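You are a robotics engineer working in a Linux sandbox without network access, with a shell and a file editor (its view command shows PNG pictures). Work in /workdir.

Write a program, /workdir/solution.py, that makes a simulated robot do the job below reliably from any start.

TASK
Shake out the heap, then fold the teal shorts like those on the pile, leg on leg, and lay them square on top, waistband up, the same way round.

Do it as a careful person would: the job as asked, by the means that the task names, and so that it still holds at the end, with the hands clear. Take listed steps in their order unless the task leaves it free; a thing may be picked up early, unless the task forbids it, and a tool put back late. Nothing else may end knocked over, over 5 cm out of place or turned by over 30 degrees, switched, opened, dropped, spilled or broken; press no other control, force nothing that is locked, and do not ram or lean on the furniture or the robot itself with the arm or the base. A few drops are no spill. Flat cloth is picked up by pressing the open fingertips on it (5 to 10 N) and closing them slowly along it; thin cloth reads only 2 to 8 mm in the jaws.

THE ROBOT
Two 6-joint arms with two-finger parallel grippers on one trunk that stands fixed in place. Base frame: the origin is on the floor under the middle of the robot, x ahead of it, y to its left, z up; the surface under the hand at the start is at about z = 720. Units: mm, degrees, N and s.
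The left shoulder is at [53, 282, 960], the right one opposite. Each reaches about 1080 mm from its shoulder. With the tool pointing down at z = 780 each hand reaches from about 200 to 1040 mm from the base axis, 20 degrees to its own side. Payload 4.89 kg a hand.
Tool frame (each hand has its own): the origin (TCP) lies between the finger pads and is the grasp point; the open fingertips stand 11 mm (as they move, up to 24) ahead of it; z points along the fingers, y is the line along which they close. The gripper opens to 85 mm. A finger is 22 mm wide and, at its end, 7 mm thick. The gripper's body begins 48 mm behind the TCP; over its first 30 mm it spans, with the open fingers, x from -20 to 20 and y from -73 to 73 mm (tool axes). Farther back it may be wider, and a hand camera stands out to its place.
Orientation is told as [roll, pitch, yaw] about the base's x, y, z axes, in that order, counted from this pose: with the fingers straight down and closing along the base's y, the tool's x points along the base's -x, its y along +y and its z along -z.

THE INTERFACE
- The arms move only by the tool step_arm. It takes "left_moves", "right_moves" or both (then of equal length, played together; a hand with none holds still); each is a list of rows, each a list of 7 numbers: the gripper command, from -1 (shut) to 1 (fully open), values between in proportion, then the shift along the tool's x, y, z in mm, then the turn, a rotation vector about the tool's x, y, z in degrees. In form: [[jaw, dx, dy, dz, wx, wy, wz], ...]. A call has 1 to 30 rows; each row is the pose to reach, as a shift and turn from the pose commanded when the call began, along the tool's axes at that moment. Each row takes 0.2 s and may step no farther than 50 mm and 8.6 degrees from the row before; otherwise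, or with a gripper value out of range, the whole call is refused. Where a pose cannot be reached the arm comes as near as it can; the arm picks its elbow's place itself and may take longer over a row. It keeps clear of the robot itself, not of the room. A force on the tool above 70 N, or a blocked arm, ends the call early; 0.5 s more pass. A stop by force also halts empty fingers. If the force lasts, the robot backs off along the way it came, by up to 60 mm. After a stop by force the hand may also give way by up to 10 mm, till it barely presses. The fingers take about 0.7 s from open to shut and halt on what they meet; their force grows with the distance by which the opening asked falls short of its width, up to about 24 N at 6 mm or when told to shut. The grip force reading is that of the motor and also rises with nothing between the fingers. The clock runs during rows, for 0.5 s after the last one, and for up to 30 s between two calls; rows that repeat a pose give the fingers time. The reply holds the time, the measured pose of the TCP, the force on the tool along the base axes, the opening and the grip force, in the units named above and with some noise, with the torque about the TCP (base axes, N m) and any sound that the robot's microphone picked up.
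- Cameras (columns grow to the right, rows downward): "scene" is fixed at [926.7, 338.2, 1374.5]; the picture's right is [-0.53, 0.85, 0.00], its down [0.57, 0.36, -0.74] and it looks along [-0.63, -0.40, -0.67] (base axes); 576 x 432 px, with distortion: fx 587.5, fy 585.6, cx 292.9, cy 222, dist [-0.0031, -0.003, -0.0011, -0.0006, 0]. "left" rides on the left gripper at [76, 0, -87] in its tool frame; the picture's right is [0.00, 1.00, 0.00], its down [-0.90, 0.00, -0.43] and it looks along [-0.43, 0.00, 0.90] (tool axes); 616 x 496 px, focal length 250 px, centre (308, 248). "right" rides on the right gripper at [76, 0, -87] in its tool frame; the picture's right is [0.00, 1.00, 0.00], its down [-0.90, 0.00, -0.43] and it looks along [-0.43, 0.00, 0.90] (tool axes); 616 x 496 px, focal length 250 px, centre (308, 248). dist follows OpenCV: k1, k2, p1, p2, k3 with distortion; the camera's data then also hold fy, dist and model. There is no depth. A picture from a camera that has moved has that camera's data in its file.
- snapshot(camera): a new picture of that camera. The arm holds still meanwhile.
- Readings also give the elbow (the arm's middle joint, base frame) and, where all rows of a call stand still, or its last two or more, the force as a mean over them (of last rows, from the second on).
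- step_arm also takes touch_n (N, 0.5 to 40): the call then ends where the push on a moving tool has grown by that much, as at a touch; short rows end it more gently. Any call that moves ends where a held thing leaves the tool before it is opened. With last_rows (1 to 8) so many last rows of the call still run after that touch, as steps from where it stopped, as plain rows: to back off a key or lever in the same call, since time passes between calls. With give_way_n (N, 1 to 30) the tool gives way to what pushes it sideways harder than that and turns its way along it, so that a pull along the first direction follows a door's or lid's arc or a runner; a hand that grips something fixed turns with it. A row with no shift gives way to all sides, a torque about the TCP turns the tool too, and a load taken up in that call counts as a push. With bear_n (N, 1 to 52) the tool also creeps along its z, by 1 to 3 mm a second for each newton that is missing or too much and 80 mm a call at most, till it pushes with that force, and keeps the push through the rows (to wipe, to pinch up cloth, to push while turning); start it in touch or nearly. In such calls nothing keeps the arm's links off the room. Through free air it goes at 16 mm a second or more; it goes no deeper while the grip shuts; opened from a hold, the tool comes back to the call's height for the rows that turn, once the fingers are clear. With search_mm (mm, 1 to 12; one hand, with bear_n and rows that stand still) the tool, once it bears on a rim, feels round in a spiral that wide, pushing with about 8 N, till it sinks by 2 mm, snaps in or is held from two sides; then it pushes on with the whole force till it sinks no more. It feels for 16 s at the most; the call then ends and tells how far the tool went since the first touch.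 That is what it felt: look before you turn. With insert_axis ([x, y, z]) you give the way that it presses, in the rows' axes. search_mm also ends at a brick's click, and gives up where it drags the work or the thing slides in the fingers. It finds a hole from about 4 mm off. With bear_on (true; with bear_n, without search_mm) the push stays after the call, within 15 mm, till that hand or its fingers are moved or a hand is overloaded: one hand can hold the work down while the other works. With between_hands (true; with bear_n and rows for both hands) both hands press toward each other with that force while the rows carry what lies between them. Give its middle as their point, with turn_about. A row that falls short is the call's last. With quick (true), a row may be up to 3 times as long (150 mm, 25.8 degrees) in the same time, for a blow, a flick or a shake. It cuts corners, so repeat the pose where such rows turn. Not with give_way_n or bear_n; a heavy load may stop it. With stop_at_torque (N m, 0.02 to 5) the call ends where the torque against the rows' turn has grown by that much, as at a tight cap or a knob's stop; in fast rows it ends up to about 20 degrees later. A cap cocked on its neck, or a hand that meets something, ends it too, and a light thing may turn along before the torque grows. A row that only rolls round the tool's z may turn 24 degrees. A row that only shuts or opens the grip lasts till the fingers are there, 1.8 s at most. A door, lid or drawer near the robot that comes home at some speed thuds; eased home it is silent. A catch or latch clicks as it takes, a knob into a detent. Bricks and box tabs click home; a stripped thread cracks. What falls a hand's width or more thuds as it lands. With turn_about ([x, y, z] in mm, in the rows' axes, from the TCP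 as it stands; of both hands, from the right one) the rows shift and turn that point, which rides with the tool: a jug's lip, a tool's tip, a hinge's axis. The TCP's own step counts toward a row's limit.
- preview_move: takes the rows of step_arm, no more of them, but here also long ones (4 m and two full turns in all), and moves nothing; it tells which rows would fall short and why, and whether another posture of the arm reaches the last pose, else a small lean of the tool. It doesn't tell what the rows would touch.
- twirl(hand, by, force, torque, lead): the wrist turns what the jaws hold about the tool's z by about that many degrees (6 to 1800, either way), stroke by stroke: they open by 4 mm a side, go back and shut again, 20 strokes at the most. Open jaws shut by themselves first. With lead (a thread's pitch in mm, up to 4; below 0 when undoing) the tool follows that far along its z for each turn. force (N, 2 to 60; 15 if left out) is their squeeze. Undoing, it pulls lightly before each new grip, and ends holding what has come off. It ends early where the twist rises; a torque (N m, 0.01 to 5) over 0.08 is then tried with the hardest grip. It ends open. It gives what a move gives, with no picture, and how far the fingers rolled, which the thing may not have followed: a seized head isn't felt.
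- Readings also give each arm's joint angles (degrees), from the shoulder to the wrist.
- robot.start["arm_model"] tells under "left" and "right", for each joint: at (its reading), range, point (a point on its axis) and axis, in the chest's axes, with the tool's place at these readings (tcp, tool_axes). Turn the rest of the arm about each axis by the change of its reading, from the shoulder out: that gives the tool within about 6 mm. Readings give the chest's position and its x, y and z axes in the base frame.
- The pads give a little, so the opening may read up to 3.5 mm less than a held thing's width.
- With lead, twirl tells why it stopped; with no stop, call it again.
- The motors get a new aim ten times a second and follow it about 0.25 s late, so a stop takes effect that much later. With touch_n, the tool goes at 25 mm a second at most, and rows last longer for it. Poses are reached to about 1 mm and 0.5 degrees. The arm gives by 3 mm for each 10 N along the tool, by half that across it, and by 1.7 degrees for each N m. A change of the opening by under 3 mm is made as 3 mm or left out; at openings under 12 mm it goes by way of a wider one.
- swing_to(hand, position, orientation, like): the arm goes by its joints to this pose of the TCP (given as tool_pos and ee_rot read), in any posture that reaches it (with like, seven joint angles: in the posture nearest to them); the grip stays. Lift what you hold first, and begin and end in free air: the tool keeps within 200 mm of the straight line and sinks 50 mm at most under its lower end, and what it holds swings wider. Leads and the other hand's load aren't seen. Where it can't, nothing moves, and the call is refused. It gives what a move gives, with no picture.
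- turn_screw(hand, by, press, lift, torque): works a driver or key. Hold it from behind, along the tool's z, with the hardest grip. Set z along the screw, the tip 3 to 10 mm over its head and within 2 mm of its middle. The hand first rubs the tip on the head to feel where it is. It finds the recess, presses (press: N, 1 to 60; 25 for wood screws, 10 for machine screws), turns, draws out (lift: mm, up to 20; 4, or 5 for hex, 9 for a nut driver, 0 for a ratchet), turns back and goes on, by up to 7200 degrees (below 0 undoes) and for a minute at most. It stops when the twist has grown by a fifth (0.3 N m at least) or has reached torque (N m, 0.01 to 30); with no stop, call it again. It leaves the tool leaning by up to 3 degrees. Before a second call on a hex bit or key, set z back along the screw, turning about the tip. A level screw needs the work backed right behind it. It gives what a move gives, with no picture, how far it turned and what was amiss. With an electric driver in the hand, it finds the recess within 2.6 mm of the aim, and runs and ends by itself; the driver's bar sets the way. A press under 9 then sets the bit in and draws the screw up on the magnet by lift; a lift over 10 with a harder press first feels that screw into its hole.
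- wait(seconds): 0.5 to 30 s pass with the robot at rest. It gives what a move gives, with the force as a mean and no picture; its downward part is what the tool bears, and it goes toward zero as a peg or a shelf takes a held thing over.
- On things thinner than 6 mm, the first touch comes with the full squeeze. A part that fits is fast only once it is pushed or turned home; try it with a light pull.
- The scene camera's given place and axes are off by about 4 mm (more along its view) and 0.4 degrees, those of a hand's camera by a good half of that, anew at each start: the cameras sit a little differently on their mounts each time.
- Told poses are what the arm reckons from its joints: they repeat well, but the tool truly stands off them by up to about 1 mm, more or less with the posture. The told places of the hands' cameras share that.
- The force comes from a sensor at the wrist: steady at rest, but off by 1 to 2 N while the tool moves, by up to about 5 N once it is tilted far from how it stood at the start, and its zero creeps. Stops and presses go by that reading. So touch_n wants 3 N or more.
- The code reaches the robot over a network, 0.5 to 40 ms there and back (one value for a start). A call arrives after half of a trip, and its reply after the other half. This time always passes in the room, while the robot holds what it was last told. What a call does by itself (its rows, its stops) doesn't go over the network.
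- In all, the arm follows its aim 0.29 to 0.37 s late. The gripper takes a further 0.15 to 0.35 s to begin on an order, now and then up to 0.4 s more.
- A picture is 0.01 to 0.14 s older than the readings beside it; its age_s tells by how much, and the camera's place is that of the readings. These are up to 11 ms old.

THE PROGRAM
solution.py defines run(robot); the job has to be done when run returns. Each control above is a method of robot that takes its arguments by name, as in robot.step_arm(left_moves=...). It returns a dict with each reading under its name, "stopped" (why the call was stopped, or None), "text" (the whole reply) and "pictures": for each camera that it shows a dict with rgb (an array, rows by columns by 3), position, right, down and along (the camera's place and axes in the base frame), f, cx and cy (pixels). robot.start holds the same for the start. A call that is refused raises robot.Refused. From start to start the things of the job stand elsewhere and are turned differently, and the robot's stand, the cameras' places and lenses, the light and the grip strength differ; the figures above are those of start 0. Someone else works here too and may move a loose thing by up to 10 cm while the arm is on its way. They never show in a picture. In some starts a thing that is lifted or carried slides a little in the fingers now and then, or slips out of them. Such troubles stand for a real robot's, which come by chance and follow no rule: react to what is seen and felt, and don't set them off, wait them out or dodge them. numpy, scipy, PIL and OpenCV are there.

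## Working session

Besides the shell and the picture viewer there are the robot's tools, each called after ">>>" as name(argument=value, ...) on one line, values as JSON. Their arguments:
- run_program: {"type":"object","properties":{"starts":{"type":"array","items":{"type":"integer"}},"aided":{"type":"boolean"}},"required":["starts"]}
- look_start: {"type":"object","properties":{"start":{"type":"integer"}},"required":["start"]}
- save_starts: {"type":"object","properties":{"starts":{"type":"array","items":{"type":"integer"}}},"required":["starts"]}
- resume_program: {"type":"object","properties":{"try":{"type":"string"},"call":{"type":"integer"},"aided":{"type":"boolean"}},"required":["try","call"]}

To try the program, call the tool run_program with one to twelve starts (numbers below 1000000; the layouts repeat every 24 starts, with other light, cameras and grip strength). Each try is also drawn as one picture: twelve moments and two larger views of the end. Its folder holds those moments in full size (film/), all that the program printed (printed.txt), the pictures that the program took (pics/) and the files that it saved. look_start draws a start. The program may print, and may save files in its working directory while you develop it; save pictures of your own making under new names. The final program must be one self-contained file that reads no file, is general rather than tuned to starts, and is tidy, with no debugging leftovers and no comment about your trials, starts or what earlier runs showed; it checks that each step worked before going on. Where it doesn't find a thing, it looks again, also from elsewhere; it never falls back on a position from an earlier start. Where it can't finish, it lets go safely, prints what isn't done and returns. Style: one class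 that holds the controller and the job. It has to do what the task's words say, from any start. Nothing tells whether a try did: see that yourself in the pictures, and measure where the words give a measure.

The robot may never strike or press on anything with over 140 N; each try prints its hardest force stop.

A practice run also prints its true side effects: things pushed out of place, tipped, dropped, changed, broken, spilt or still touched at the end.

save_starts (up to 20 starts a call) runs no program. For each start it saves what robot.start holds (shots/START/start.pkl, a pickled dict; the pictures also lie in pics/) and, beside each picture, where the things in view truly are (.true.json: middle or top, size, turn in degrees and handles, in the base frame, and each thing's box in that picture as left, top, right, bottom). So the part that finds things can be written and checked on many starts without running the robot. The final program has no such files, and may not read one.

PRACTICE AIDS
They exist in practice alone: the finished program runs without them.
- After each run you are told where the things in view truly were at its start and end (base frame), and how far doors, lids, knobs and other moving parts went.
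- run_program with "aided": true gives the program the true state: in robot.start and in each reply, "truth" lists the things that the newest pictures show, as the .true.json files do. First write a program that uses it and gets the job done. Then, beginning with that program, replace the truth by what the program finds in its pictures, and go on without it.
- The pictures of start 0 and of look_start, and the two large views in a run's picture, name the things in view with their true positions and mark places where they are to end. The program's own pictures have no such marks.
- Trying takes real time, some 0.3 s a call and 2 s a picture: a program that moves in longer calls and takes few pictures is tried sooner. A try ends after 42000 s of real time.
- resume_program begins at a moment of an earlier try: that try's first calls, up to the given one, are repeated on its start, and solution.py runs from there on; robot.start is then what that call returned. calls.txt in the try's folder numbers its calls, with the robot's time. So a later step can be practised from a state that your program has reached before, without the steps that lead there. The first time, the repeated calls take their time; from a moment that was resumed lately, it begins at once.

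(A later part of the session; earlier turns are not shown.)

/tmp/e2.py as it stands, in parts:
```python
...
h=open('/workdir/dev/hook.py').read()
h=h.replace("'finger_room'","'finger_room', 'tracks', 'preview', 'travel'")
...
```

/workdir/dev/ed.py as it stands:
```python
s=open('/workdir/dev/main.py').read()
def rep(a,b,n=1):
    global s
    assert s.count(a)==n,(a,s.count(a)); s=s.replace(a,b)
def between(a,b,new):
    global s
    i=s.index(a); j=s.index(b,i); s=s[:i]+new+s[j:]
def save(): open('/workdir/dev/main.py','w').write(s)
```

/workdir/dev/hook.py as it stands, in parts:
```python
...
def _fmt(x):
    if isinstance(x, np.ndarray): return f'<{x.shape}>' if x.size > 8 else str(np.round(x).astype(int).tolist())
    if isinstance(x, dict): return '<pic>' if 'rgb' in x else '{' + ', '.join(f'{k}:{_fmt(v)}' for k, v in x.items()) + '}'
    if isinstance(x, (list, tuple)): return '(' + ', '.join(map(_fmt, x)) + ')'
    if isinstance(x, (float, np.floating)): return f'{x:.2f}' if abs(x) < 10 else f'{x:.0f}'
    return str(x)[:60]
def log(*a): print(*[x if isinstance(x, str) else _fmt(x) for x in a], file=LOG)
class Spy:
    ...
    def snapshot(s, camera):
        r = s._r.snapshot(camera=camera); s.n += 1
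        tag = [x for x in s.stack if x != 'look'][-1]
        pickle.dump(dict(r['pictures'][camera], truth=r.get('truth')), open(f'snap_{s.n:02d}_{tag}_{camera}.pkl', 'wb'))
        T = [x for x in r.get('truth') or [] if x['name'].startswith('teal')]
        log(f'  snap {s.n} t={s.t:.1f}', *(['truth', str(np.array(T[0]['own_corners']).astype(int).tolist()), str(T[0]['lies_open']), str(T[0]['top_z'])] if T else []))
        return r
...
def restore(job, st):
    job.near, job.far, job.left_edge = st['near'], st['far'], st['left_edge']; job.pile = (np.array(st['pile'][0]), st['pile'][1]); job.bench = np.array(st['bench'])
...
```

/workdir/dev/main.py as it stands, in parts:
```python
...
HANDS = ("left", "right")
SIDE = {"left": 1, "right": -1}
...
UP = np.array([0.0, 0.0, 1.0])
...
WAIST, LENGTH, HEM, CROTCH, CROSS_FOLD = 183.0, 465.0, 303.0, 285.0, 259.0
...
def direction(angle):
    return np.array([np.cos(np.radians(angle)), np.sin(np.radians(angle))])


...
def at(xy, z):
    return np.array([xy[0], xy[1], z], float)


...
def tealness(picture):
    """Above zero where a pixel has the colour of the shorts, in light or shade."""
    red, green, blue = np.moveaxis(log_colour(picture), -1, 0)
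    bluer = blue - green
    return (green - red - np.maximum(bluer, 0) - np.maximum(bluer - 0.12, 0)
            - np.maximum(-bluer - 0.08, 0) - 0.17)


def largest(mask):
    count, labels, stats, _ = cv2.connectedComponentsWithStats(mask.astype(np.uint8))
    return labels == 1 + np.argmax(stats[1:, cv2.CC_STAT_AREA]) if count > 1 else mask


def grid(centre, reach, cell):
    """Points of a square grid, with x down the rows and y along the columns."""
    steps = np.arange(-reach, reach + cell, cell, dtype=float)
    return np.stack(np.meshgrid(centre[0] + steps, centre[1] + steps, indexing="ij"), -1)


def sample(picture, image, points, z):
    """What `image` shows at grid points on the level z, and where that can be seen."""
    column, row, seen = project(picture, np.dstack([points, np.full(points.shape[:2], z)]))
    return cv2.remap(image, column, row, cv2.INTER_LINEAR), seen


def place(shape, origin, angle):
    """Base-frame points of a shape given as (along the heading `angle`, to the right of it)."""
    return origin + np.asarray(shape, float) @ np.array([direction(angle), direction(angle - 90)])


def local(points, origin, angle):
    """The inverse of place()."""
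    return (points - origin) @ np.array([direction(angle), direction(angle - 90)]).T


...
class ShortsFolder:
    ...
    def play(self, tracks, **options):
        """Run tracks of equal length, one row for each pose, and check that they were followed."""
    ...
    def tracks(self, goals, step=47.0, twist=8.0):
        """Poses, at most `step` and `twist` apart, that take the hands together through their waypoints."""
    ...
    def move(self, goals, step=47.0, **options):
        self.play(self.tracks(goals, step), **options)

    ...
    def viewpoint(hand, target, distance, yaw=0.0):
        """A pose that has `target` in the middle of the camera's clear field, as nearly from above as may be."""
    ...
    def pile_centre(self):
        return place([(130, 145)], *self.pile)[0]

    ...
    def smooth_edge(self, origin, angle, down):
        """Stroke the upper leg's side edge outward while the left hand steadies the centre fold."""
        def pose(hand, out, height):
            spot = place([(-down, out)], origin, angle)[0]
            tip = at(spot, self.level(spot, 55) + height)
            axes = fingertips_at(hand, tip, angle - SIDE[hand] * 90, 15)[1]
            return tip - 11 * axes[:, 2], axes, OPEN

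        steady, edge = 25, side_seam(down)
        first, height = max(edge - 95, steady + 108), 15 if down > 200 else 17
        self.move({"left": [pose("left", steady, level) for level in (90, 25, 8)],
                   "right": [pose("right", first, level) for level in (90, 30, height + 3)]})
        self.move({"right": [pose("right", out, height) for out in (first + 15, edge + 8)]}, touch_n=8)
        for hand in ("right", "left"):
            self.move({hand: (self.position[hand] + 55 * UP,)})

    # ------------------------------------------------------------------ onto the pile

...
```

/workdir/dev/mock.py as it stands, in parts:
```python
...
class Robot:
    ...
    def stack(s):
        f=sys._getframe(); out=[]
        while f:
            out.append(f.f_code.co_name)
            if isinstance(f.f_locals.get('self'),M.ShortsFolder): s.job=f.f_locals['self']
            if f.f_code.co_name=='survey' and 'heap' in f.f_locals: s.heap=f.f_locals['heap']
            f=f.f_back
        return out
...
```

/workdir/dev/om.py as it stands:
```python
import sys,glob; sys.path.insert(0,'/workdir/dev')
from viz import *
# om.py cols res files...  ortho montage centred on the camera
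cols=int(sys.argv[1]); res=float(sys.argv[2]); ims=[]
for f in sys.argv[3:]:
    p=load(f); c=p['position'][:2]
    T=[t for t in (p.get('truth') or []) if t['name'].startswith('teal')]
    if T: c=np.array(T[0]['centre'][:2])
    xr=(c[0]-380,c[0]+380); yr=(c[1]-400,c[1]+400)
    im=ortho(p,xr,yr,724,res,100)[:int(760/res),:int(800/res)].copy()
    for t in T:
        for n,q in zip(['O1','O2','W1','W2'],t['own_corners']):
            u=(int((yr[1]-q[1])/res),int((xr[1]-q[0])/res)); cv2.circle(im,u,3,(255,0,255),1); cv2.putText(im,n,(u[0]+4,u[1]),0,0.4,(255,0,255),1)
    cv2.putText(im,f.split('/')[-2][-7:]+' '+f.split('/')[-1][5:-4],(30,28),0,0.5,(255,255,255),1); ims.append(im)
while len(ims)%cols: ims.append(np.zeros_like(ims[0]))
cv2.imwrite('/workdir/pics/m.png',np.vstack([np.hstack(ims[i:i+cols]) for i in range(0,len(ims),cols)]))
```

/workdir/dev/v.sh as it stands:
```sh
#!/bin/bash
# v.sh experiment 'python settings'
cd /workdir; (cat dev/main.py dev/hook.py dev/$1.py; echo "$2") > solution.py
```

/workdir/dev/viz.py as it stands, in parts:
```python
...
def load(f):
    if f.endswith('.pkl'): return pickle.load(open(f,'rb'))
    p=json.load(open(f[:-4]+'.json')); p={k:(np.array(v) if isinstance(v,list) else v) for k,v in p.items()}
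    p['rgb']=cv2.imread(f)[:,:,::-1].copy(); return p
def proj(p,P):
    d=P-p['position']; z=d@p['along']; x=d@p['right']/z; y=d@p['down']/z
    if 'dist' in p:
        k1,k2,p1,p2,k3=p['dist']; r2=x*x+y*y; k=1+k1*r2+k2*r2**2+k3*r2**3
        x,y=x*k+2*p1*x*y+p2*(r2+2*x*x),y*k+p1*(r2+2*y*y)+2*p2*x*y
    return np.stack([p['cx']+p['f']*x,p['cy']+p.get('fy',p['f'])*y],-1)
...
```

View /workdir/runs/054_start130/film.png

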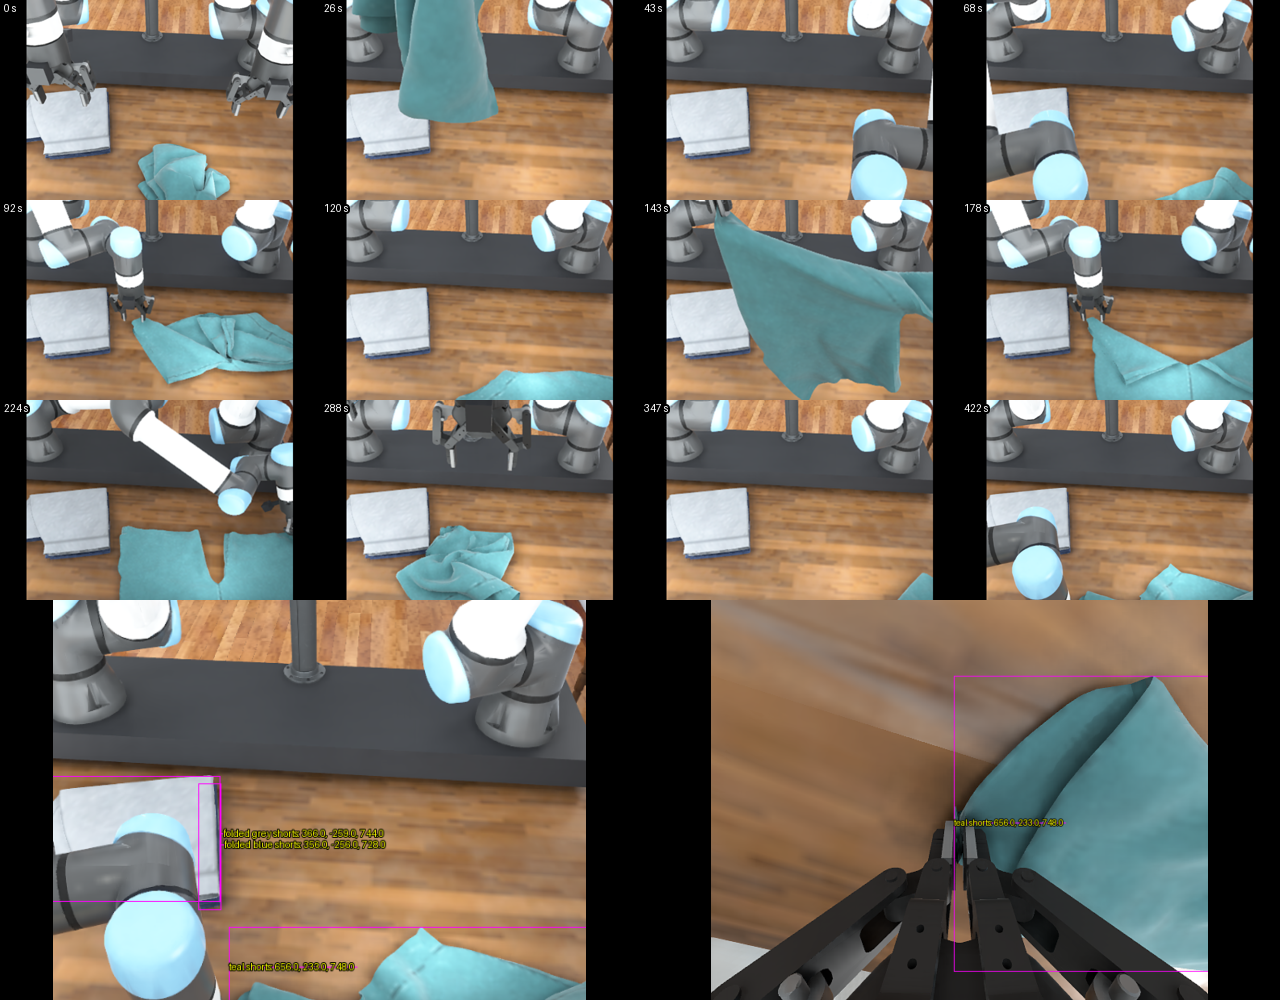

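```bash
cd /workdir; cat > dev/x8.py <<'E'
def snaps(job, tag):
    log(tag, *[f"{h[0]} {_fmt(np.array(job.reading[h+'_tool_pos']))} rot{_fmt(np.array(job.reading[h+'_ee_rot']))} F{_fmt(np.array(job.reading[h+'_ft_force']))} el{_fmt(np.array(job.reading[h+'_elbow']))}" for h in HANDS])
    ims = [cv2.resize(job.robot._r.snapshot(camera=c)['pictures'][c]['rgb'], (480, 380)) for c in ('scene', 'left', 'right')]
    cv2.imwrite(f'step_{tag}.png', np.hstack(ims)[:, :, ::-1])
def snag(job):
    restore(job, {'near': 160.0, 'far': 915.0, 'left_edge': 672.44, 'pile': ([204.3, -141.5], 13.0), 'bench': [820.0, 246.2]})
    snaps(job, 'a')
    for hand in ('right', 'left'): job.move({hand: (job.position[hand] + 55 * UP,)})
    snaps(job, 'b')
    middle = job.bench - (LENGTH / 2 + 50, HEM / 2); pile = np.minimum(job.pile_centre(), (np.inf, middle[1] - 330))
    tr = job.tracks({"left": job.viewpoint("left", middle, 520), "right": job.viewpoint("right", pile, 500)})
    for i in (0, 2, 4):
        try: job.play({h: t[i:i + 2] for h, t in tr.items()})
        finally: snaps(job, f'c{i}')
E
dev/v.sh x8 "dev_job=snag"
```

```text
(no output)
```

>>> resume_program(try="054_start130", call=228, aided=true)

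```text
start 130: the program ran to its end; ended at 276 s after 20 calls; force stops 1, the hardest at 86 N; side effects: none; picture: runs/055_start130/film.png
truly, at the start (base frame, mm): teal shorts middle [561.0, 138.0, 752.0], its own corners (two of the hem, then the upper outer ends) [[575.0, 185.0, 721.0], [463.0, 186.0, 721.0], [437.0, 73.0, 725.0], [573.0, 39.0, 723.0]], the middle of its top edge [480.0, 119.0, 721.0], 18% lying open; folded grey shorts middle [366.0, -259.0, 744.0], turned -76.0 degrees; folded blue shorts middle [356.0, -256.0, 728.0], turned -77.0 degrees
truly, at the end (base frame, mm): teal shorts middle [539.0, 50.0, 737.0], its own corners (two of the hem, then the upper outer ends) [[374.0, -56.0, 734.0], [378.0, -11.0, 738.0], [666.0, -8.0, 747.0], [680.0, 164.0, 742.0]], the middle of its top edge [629.0, 142.0, 726.0], 32% lying open; folded grey shorts middle [366.0, -259.0, 744.0], turned -76.0 degrees; folded blue shorts middle [356.0, -256.0, 728.0], turned -77.0 degrees
EXC stopped in row 2 (left hand): the force on the tool passed its limit at 86 N (the readings are from
```

```bash
cd /workdir; cut -c1-260 runs/055_start130/log.txt | head -12; python3 -c "
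import cv2,numpy as np,glob
cv2.imwrite('pics/m.png',np.vstack([cv2.imread(f) for f in sorted(glob.glob('runs/055_start130/step_*.png'))]))"
```

```text
a l [593, 232, 739] rot[0, -15, -90] F[1, -4, 2] el[296, 417, 1313] r [594, 5, 746] rot[0, -15, 91] F[0, 4, 2] el[322, -305, 1274]
b l [593, 232, 793] rot[0, -15, -90] F[0, -4, -1] el[253, 416, 1339] r [595, 6, 801] rot[0, -15, 90] F[1, 3, 0] el[293, -317, 1300]
c0 l [588, 199, 852] rot[-2, -14, -76] F[-2, -35, -1] el[210, 405, 1357] r [561, -27, 857] rot[2, -14, 78] F[4, 36, 0] el[235, -345, 1340]
  !!  stopped in row 2 (left hand): the force on the tool passed its limit at 86 N (the readings are from after the stop); the commanded pose is now the measured one
c2 l [581, 166, 910] rot[-4, -11, -62] F[0, 1, 0] el[175, 397, 1369] r [530, -59, 914] rot[3, -13, 64] F[1, -1, 1] el[170, -373, 1368]
Traceback (most recent call last):
  File "solution.py", line 1068, in run
    try: dev_job(job)
         ~~~~~~~^^^^^
  File "solution.py", line 1082, in snag
    try: job.play({h: t[i:i + 2] for h, t in tr.items()})
         ~~~~~~~~^^^^^^^^^^^^^^^^^^^^^^^^^^^^^^^^^^^^^^^^
```

View /workdir/pics/m.png

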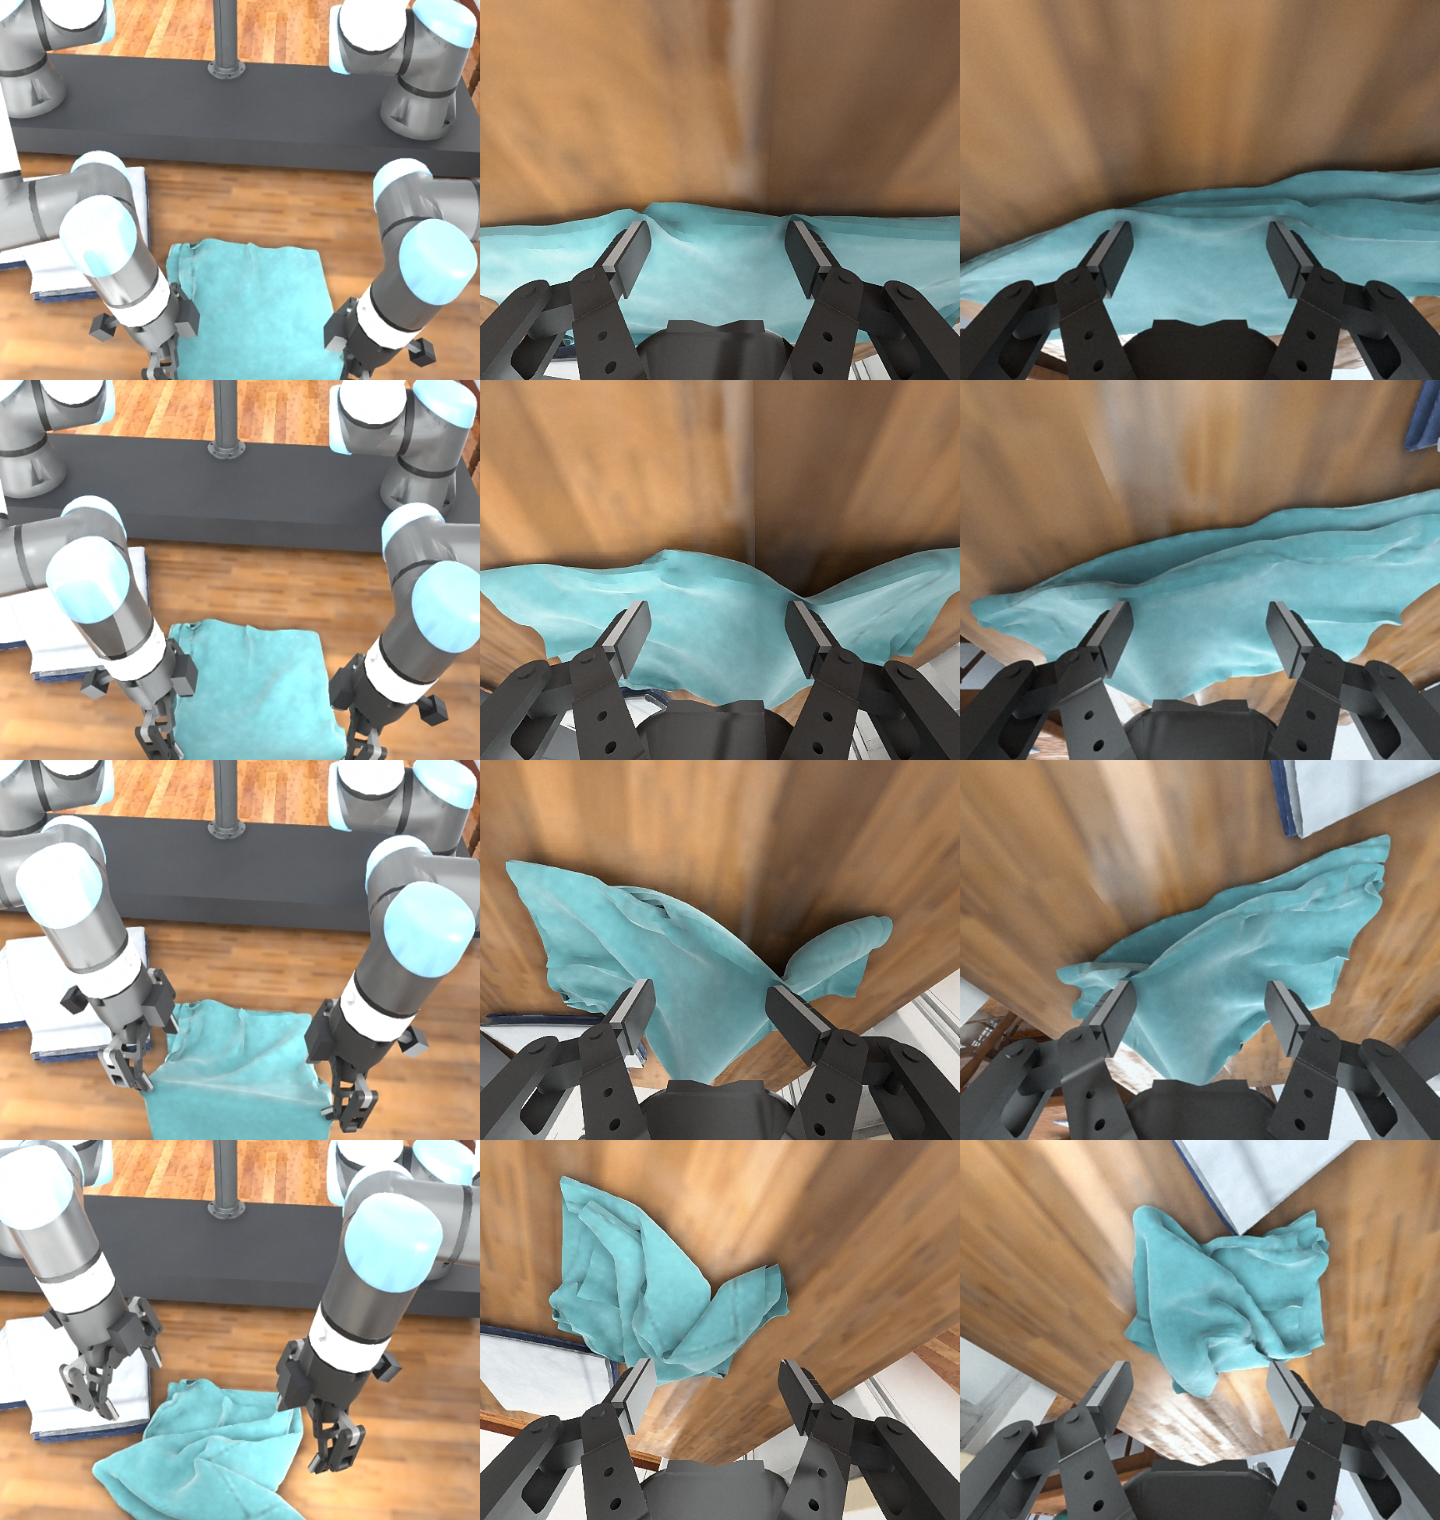

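```bash
cd /workdir; python3 - <<'E'
exec(open('/workdir/dev/ed.py').read())
rep('''        for hand in ("right", "left"):
            self.move({hand: (self.position[hand] + 55 * UP,)})
''','''        for hand in ("right", "left"):
            slacken = 25 * direction(angle - SIDE[hand] * 90)
            self.move({hand: (self.position[hand] + at(slacken, 55),)})
''')
save()
E
python3 dev/om.py 4 1.3 runs/054_start123/snap_{15,17,19,21}_*.pkl runs/054_start124/snap_{10,12}_*.pkl runs/054_start125/snap_{09,11,13}_*.pkl runs/054_start129/snap_{13,15}_*.pkl runs/054_start126/snap_21_*.pkl; ls runs/054_start126 | tr '\n' ' '; ls runs/054_start139 | tr '\n' ' '
```

```text
calls.txt film film.png log.txt pics printed.txt snap_01_survey_left.pkl snap_02_survey_right.pkl snap_03_survey_left.pkl snap_04_survey_right.pkl snap_05_pick_up_left.pkl snap_06_far_tip_right.pkl snap_07_far_tip_right.pkl snap_08__left.pkl snap_09__right.pkl snap_10_far_tip_right.pkl snap_11__left.pkl snap_12__right.pkl snap_13_far_tip_right.pkl snap_14__left.pkl snap_15__right.pkl snap_16_pick_up_left.pkl snap_17_far_tip_right.pkl snap_18_far_tip_right.pkl snap_19__left.pkl snap_20__right.pkl snap_21__left.pkl snap_22__right.pkl snap_23__left.pkl snap_24__right.pkl snap_25__left.pkl snap_26__right.pkl snap_27_lay_on_pile_left.pkl snap_28_lay_on_pile_right.pkl solution.py calls.txt film film.png log.txt pics printed.txt snap_01_survey_left.pkl snap_02_survey_right.pkl snap_03_survey_left.pkl snap_04_survey_right.pkl snap_05_pick_up_left.pkl snap_06_far_tip_right.pkl snap_07_far_tip_right.pkl snap_08__left.pkl snap_09__right.pkl snap_10_far_tip_right.pkl snap_11__left.pkl snap_12__right.pkl snap_13_far_tip_right.pkl snap_14__left.pkl snap_15__right.pkl snap_16__left.pkl snap_17__right.pkl snap_18__left.pkl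 snap_19__right.pkl snap_20__left.pkl snap_21__right.pkl snap_22_lay_on_pile_left.pkl snap_23_lay_on_pile_right.pkl snap_24_lies_neatly_right.pkl solution.py 
```

View /workdir/pics/m.png

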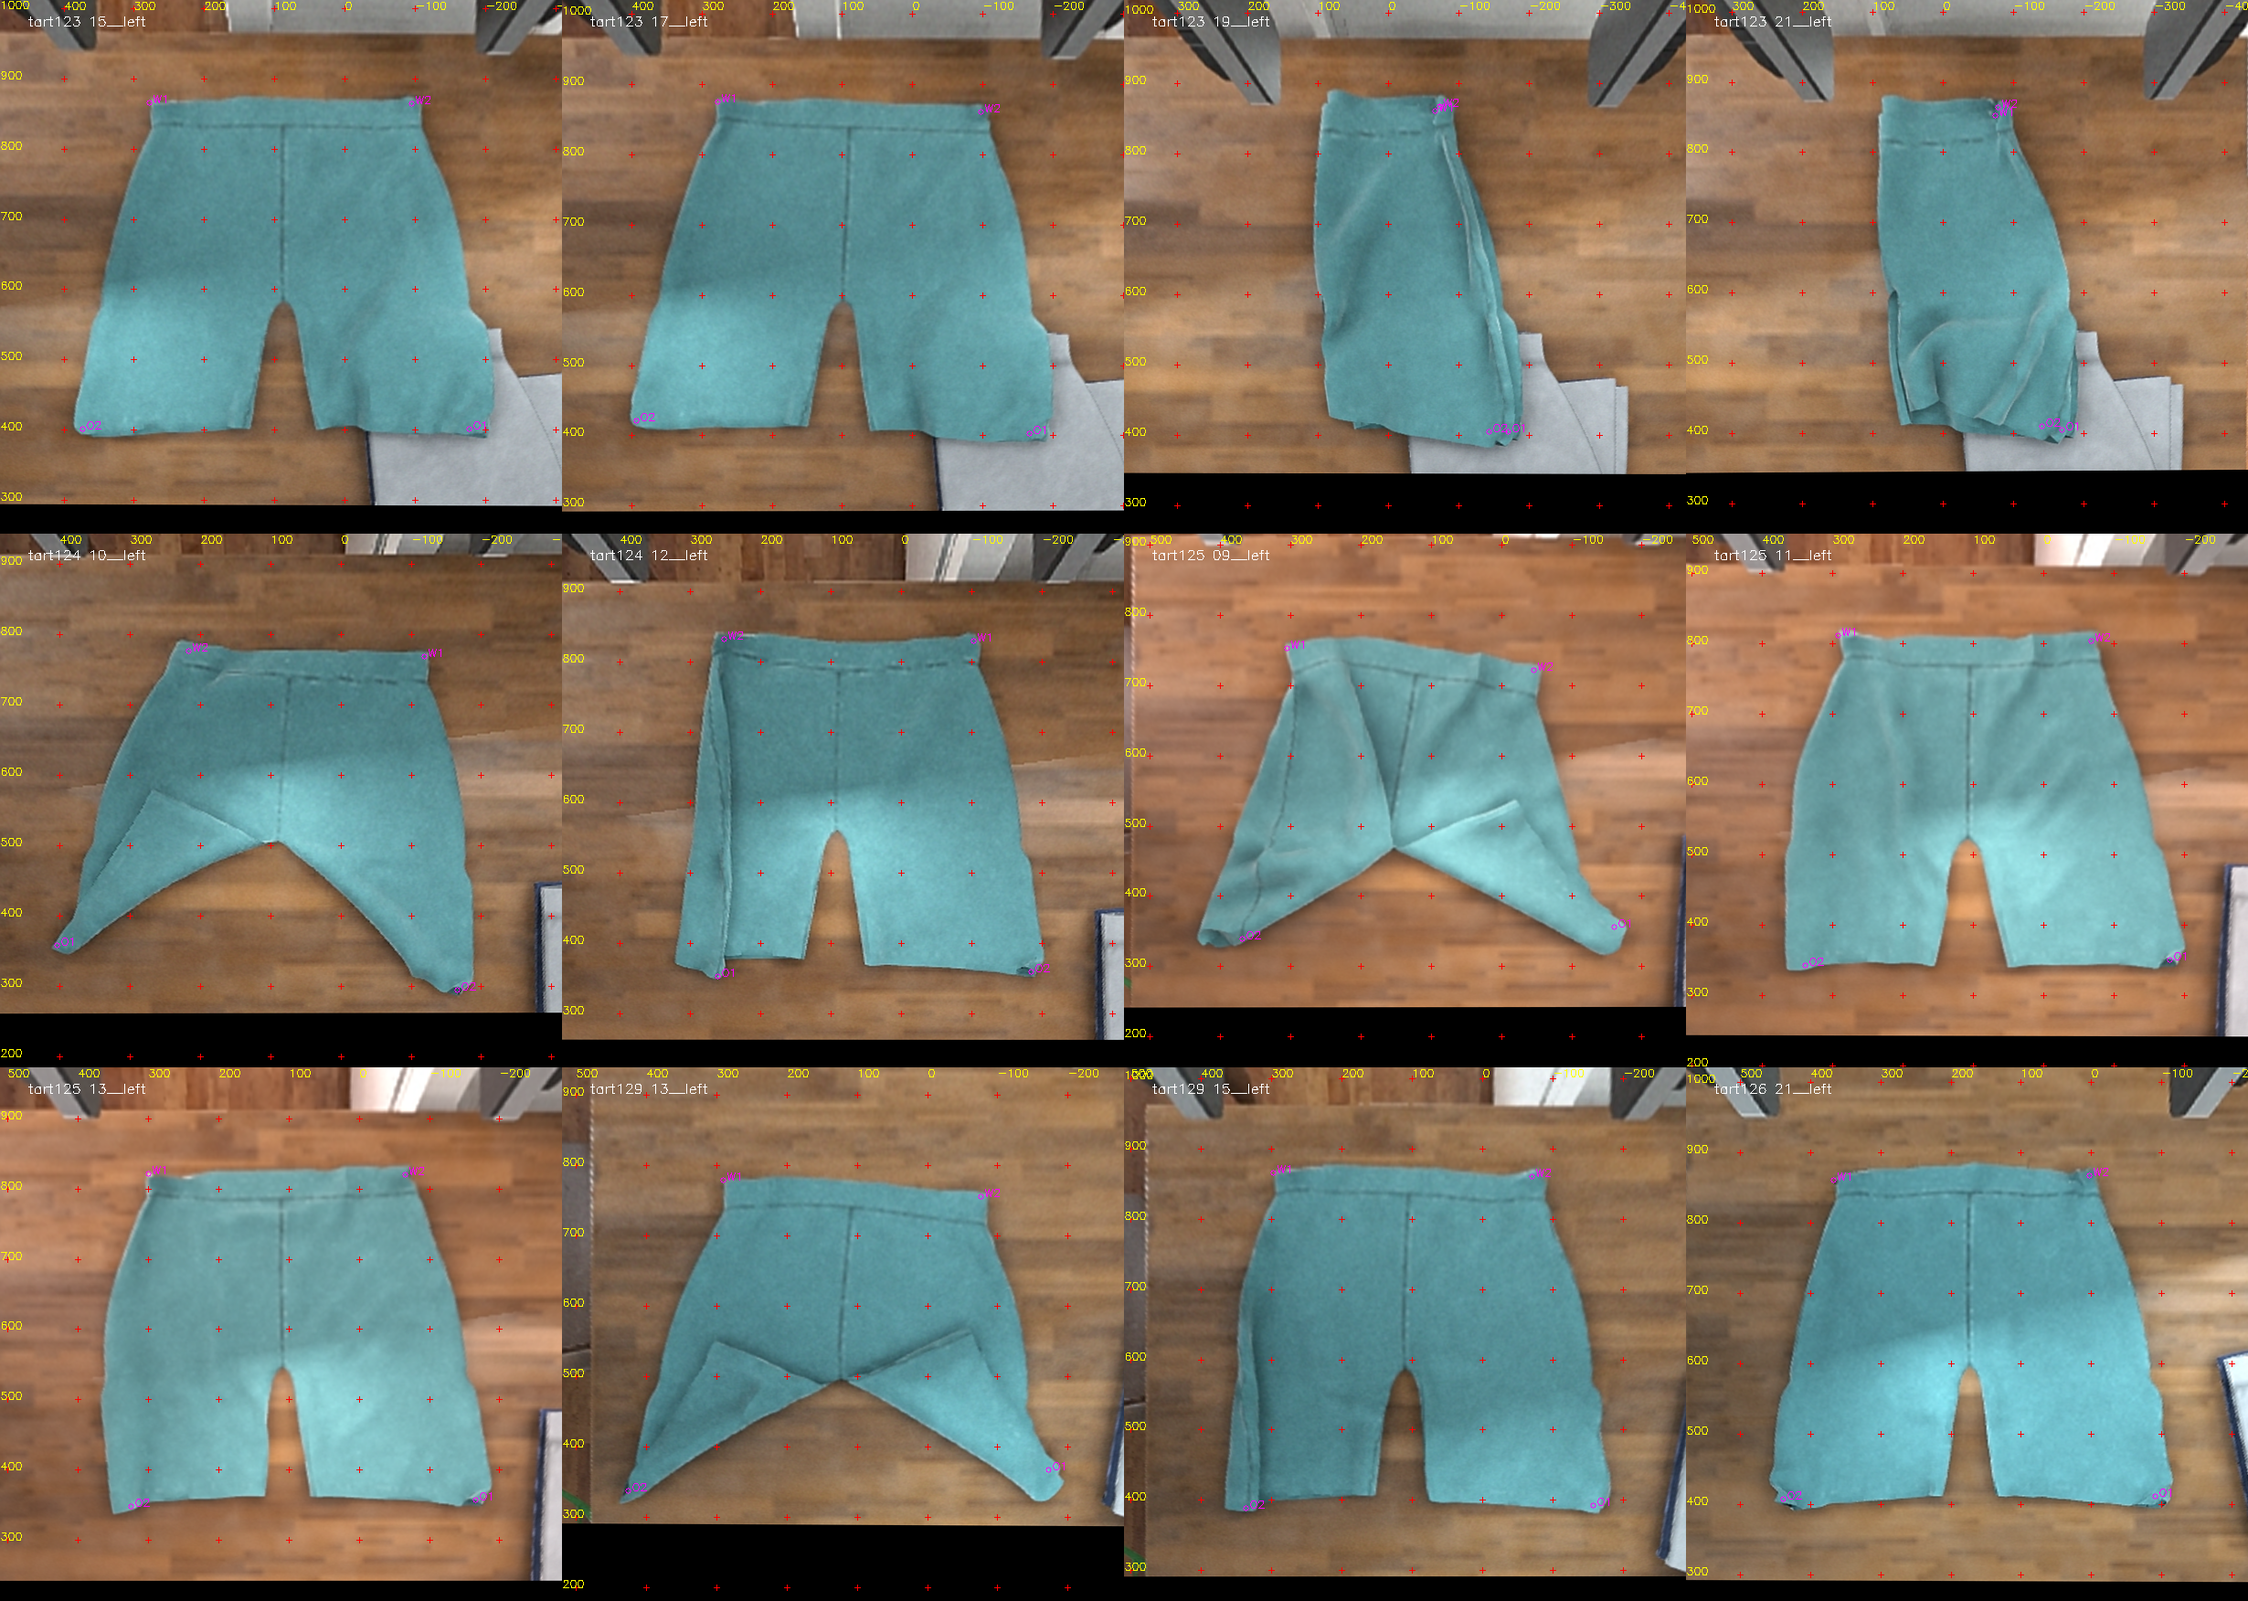

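```bash
cd /workdir; for d in runs/054_*; do echo $d $(grep -B3 'lies_neatly' $d/log.txt | grep snap | tail -1 | cut -c1-150); done; grep -h "pat_down" runs/054_*/log.txt | cut -c1-90 | sort | uniq -c | sort -rn | head -20; python3 - <<'E'
import pickle,glob
p=pickle.load(open(sorted(glob.glob('/workdir/runs/054_start125/snap_*lies*'))[-1],'rb'))
for t in p['truth']: print(t)
E
```

```text
runs/054_start120 snap 16 t=206.7 truth [[497, -353, 755], [515, -365, 775], [557, -225, 756], [549, -245, 769]] 0.31 783.0
runs/054_start121 snap 20 t=245.4 truth [[619, -553, 753], [649, -565, 756], [741, -435, 757], [723, -440, 774]] 0.31 785.0
runs/054_start123 snap 25 t=340.3 truth [[498, -299, 769], [464, -282, 753], [523, -215, 781], [539, -215, 764]] 0.29 790.0
runs/054_start124 snap 25 t=366.4 truth [[382, -559, 759], [354, -562, 764], [429, -464, 772], [433, -440, 760]] 0.31 784.0
runs/054_start125 snap 24 t=356.4 truth [[378, -526, 754], [371, -543, 788], [474, -421, 759], [453, -449, 768]] 0.3 788.0
runs/054_start126
runs/054_start127 snap 23 t=326.6 truth [[438, -565, 773], [395, -554, 767], [494, -447, 782], [489, -464, 758]] 0.3 789.0
runs/054_start129 snap 26 t=399.3 truth [[440, -556, 762], [458, -582, 754], [555, -481, 756], [535, -473, 766]] 0.31 783.0
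runs/054_start130
runs/054_start132 snap 16 t=207.2 truth [[561, -800, 767], [528, -805, 755], [587, -691, 780], [603, -687, 756]] 0.31 782.0
runs/054_start138 snap 18 t=213.5 truth [[606, -198, 753], [629, -222, 749], [698, -114, 753], [675, -102, 773]] 0.32 783.0
runs/054_start139 snap 24 t=347.5 truth [[396, -425, 754], [415, -454, 753], [480, -318, 751], [456, -322, 770]] 0.31 780.0
     30   !! pat_down stopped in row 1 (right hand): the force on the tool changed by as much as w
      1 379.6-397.0 pat_down () -> None
      1 345.8-363.2 pat_down () -> None
      1 336.8-354.1 pat_down () -> None
      1 327.2-345.1 pat_down () -> None
      1 319.9-338.0 pat_down () -> None
      1 306.4-324.3 pat_down () -> None
      1 225.6-243.2 pat_down () -> None
      1 193.0-211.2 pat_down () -> None
      1 186.4-204.9 pat_down () -> None
      1 185.9-203.5 pat_down () -> None
{'name': 'teal shorts', 'centre': [322.0, -379.0, 762.0], 'corners': [[191.0, -511.0, 770.0], [377.0, -545.0, 775.0], [480.0, -259.0, 772.0], [221.0, -238.0, 767.0]], 'top_z': 788.0, 'own_corners': [[378.0, -526.0, 754.0], [371.0, -543.0, 788.0], [474.0, -421.0, 759.0], [453.0, -449.0, 768.0]], 'lies_open': 0.3, 'neck': [475.0, -276.0, 782.0]}
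{'name': 'folded grey shorts', 'centre': [339.0, -402.0, 744.0], 'size': [317.0, 278.0, 16.0], 'yaw': -93.0, 'tilt': 0, 'foot_top_z': [736.0, 752.0]}
{'name': 'folded blue shorts', 'centre': [327.0, -405.0, 728.0], 'size': [317.0, 278.0, 16.0], 'yaw': -94.0, 'tilt': 0, 'foot_top_z': [717.0, 738.0]}
```

```bash
cd /workdir; python3 - <<'E'
import sys,glob,re,pickle; sys.path.insert(0,'dev')
from viz import *
import main as M
ims=[]
for d in sorted(glob.glob('runs/054_*')):
    L=open(d+'/log.txt').read()
    o,a=eval(re.findall(r"'pile': (\(.*?\)), 'bench'",L)[0]); o=np.array(o)
    m=re.findall(r'PILE \(\[(-?\d+), (-?\d+)\], (-?[\d.]+)\)',L)
    if m: o=np.array(m[-1][:2],float); a=float(m[-1][2])
    f=sorted(glob.glob(d+'/snap_*__right.pkl'))[0]; p=load(f)
    g=[t for t in p['truth'] if 'grey' in t['name']][0]
    c=M.local(np.array(g['centre'][:2]),o,a)
    box=M.place([(-139,-158.5),(139,-158.5),(139,158.5),(-139,158.5)],np.array(g['centre'][:2]),g['yaw']+90)
    print(d[-3:],'centre local',c.round(),'dyaw',round(g['yaw']+90-a,1),M.local(box,o,a).round().astype(int).tolist())
    if len(ims)<4:
        res=0.8; us=np.arange(330,-50,-res); vs=np.arange(-45,345,res); Q=M.place(np.stack(np.meshgrid(us,vs,indexing='ij'),-1),o,a)
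        uv=proj(p,np.dstack([Q,np.full(Q.shape[:2],751)])).astype(np.float32); im=cv2.remap(p['rgb'],uv[...,0],uv[...,1],cv2.INTER_CUBIC)[:,:,::-1].copy()
        for P,col in ((M.FOLDED,(0,0,255)),(M.local(box,o,a),(0,255,0))):
            cv2.polylines(im,[np.round(np.c_[(P[:,1]+45)/res,(330-P[:,0])/res]).astype(np.int32)],True,col,1)
        ims.append(im)
cv2.imwrite('pics/m.png',np.hstack(ims))
E
```

```text
120 centre local [140. 151.] dyaw 1.0 [[-2, -5], [276, -10], [281, 307], [3, 312]]
121 centre local [136. 150.] dyaw 1.0 [[-6, -6], [272, -11], [278, 306], [0, 310]]
123 centre local [137. 143.] dyaw 1.0 [[-4, -13], [274, -18], [279, 299], [1, 304]]
124 centre local [131. 151.] dyaw 1.0 [[-11, -5], [267, -10], [273, 307], [-5, 312]]
125 centre local [137. 153.] dyaw 1.0 [[-5, -3], [273, -8], [279, 309], [1, 314]]
126 centre local [136. 155.] dyaw 1.0 [[-6, -1], [272, -6], [278, 311], [0, 316]]
127 centre local [139. 151.] dyaw 1.0 [[-2, -5], [276, -9], [281, 308], [3, 312]]
129 centre local [134. 149.] dyaw 0.0 [[-5, -9], [273, -9], [273, 308], [-5, 308]]
130 centre local [131. 151.] dyaw 1.0 [[-11, -5], [267, -10], [273, 307], [-5, 312]]
132 centre local [133. 156.] dyaw 1.0 [[-8, 0], [269, -5], [275, 312], [-3, 317]]
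138 centre local [136. 150.] dyaw 1.0 [[-6, -6], [272, -11], [278, 306], [0, 311]]
139 centre local [136. 155.] dyaw 0.0 [[-3, -4], [275, -4], [275, 313], [-3, 313]]
```

View /workdir/pics/m.png

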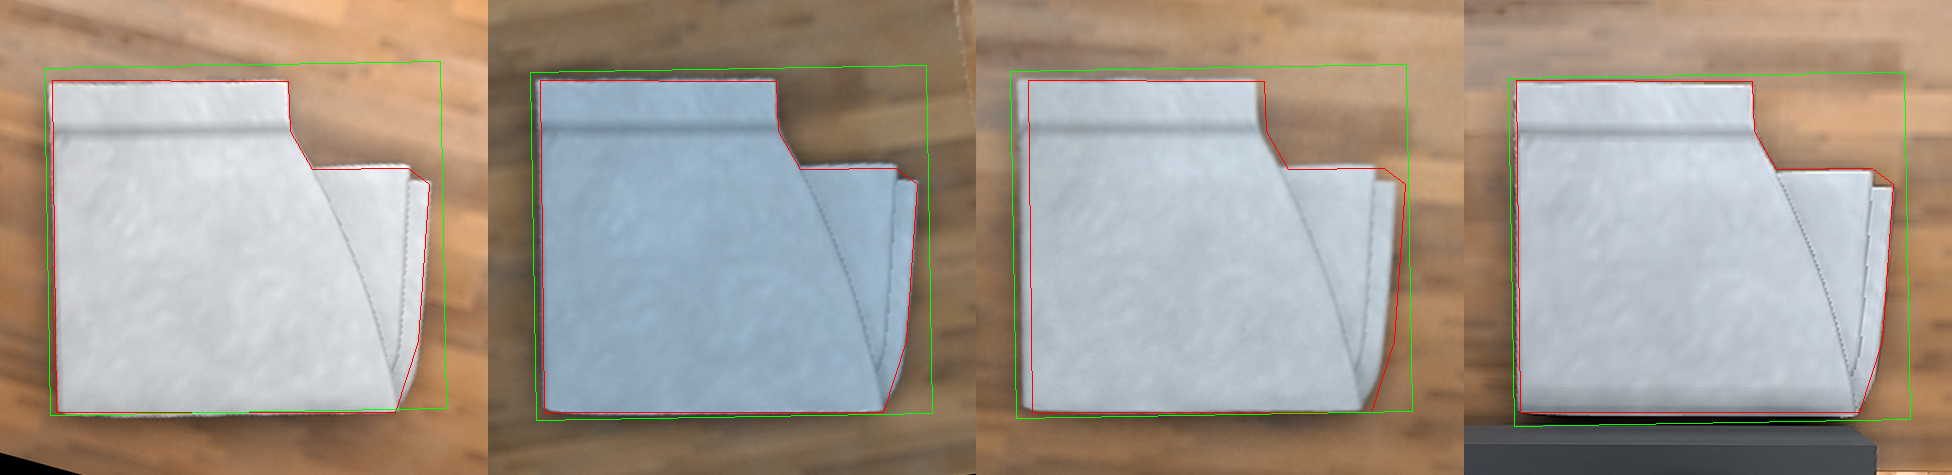

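```bash
cd /workdir; python3 - <<'E'
import sys,glob,re,pickle; sys.path.insert(0,'dev')
from viz import *
import main as M
from scipy.ndimage import binary_fill_holes
for d in sorted(glob.glob('runs/05[24]_*')):
    fs=sorted(glob.glob(d+'/snap_*lies_neatly*.pkl'))
    if not fs: continue
    L=open(d+'/log.txt').read()
    m=re.findall(r'PILE \(\[(-?\d+), (-?\d+)\], (-?[\d.]+)\)',L)
    if not m: continue
    o=np.array(m[-1][:2],float); a=float(m[-1][2])
    p=load(fs[-1]); T=[t for t in p['truth'] if t['name'].startswith('teal')][0]
    g=[t for t in p['truth'] if 'grey' in t['name']][0]
    pts=M.grid(o+(130,-145),350,2); sc,seen=M.sample(p,M.tealness(p),pts,761.)
    cloth=pts[binary_fill_holes(M.largest((sc>0)&seen))]
    C=np.array(T['corners']+T['own_corners'])[:,:2]
    go=np.array(g['centre'][:2]); ga=g['yaw']+90
    Pc=M.local(cloth,go,ga); Pt=M.local(C,go,ga); half=np.array([139,158.5])
    print(d[5:],'box-rel seen',(Pc.min(0)+half).round(),(Pc.max(0)-half).round(),'size',np.ptp(Pc,axis=0).round(),' truth pts',(Pt.min(0)+half).round(),(Pt.max(0)-half).round(),'size',np.ptp(Pt,axis=0).round())
E
```

```text
052_start100 box-rel seen [-1. -3.] [-0. -1.] size [279. 319.]  truth pts [17.  5.] [-3. -5.] size [258. 307.]
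052_start101 box-rel seen [-13.  -2.] [-17.   6.] size [274. 326.]  truth pts [-6.  4.] [-12.  -2.] size [272. 310.]
052_start114 box-rel seen [6. 4.] [ -0. -12.] size [272. 301.]  truth pts [24.  2.] [ -0. -18.] size [254. 297.]
052_start115 box-rel seen [-14.   2.] [-11.   5.] size [282. 320.]  truth pts [ 2. 13.] [-12.  -5.] size [264. 299.]
052_start116 box-rel seen [-8.  5.] [-10.  -3.] size [275. 310.]  truth pts [10.  6.] [ -9. -15.] size [259. 296.]
052_start118 box-rel seen [-9.  5.] [-16.  -6.] size [271. 305.]  truth pts [5. 1.] [-21. -12.] size [252. 304.]
052_start98 box-rel seen [1. 1.] [ -5. -11.] size [273. 305.]  truth pts [18.  6.] [-11. -16.] size [249. 295.]
054_start120 box-rel seen [-7.  1.] [ -7. -17.] size [278. 299.]  truth pts [5. 3.] [  2. -20.] size [276. 294.]
054_start121 box-rel seen [ -3. -10.] [ 3. -7.] size [284. 320.]  truth pts [  8. -10.] [  5. -15.] size [275. 313.]
054_start123 box-rel seen [-12.  21.] [ -8. -20.] size [282. 276.]  truth pts [-2. 37.] [-10. -27.] size [270. 253.]
054_start124 box-rel seen [-0. -7.] [ -7. -18.] size [271. 307.]  truth pts [ 1. -2.] [-13. -29.] size [264. 290.]
054_start125 box-rel seen [-9. -3.] [ -8. -14.] size [279. 306.]  truth pts [-3.  1.] [ -3. -18.] size [278. 298.]
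054_start127 box-rel seen [-8.  1.] [ -3. -20.] size [284. 296.]  truth pts [-1.  7.] [ -2. -25.] size [277. 285.]
054_start129 box-rel seen [3. 6.] [8. 3.] size [283. 314.]  truth pts [7. 9.] [ 8. -7.] size [279. 301.]
054_start132 box-rel seen [-5. -8.] [ 11. -19.] size [294. 306.]  truth pts [ 3. -2.] [  8. -31.] size [283. 288.]
054_start138 box-rel seen [-1.  2.] [ 2. -3.] size [281. 312.]  truth pts [3. 5.] [ 6. -2.] size [282. 309.]
054_start139 box-rel seen [-5. -3.] [-1. -1.] size [282. 319.]  truth pts [13.  3.] [ 3. -2.] size [269. 313.]
```

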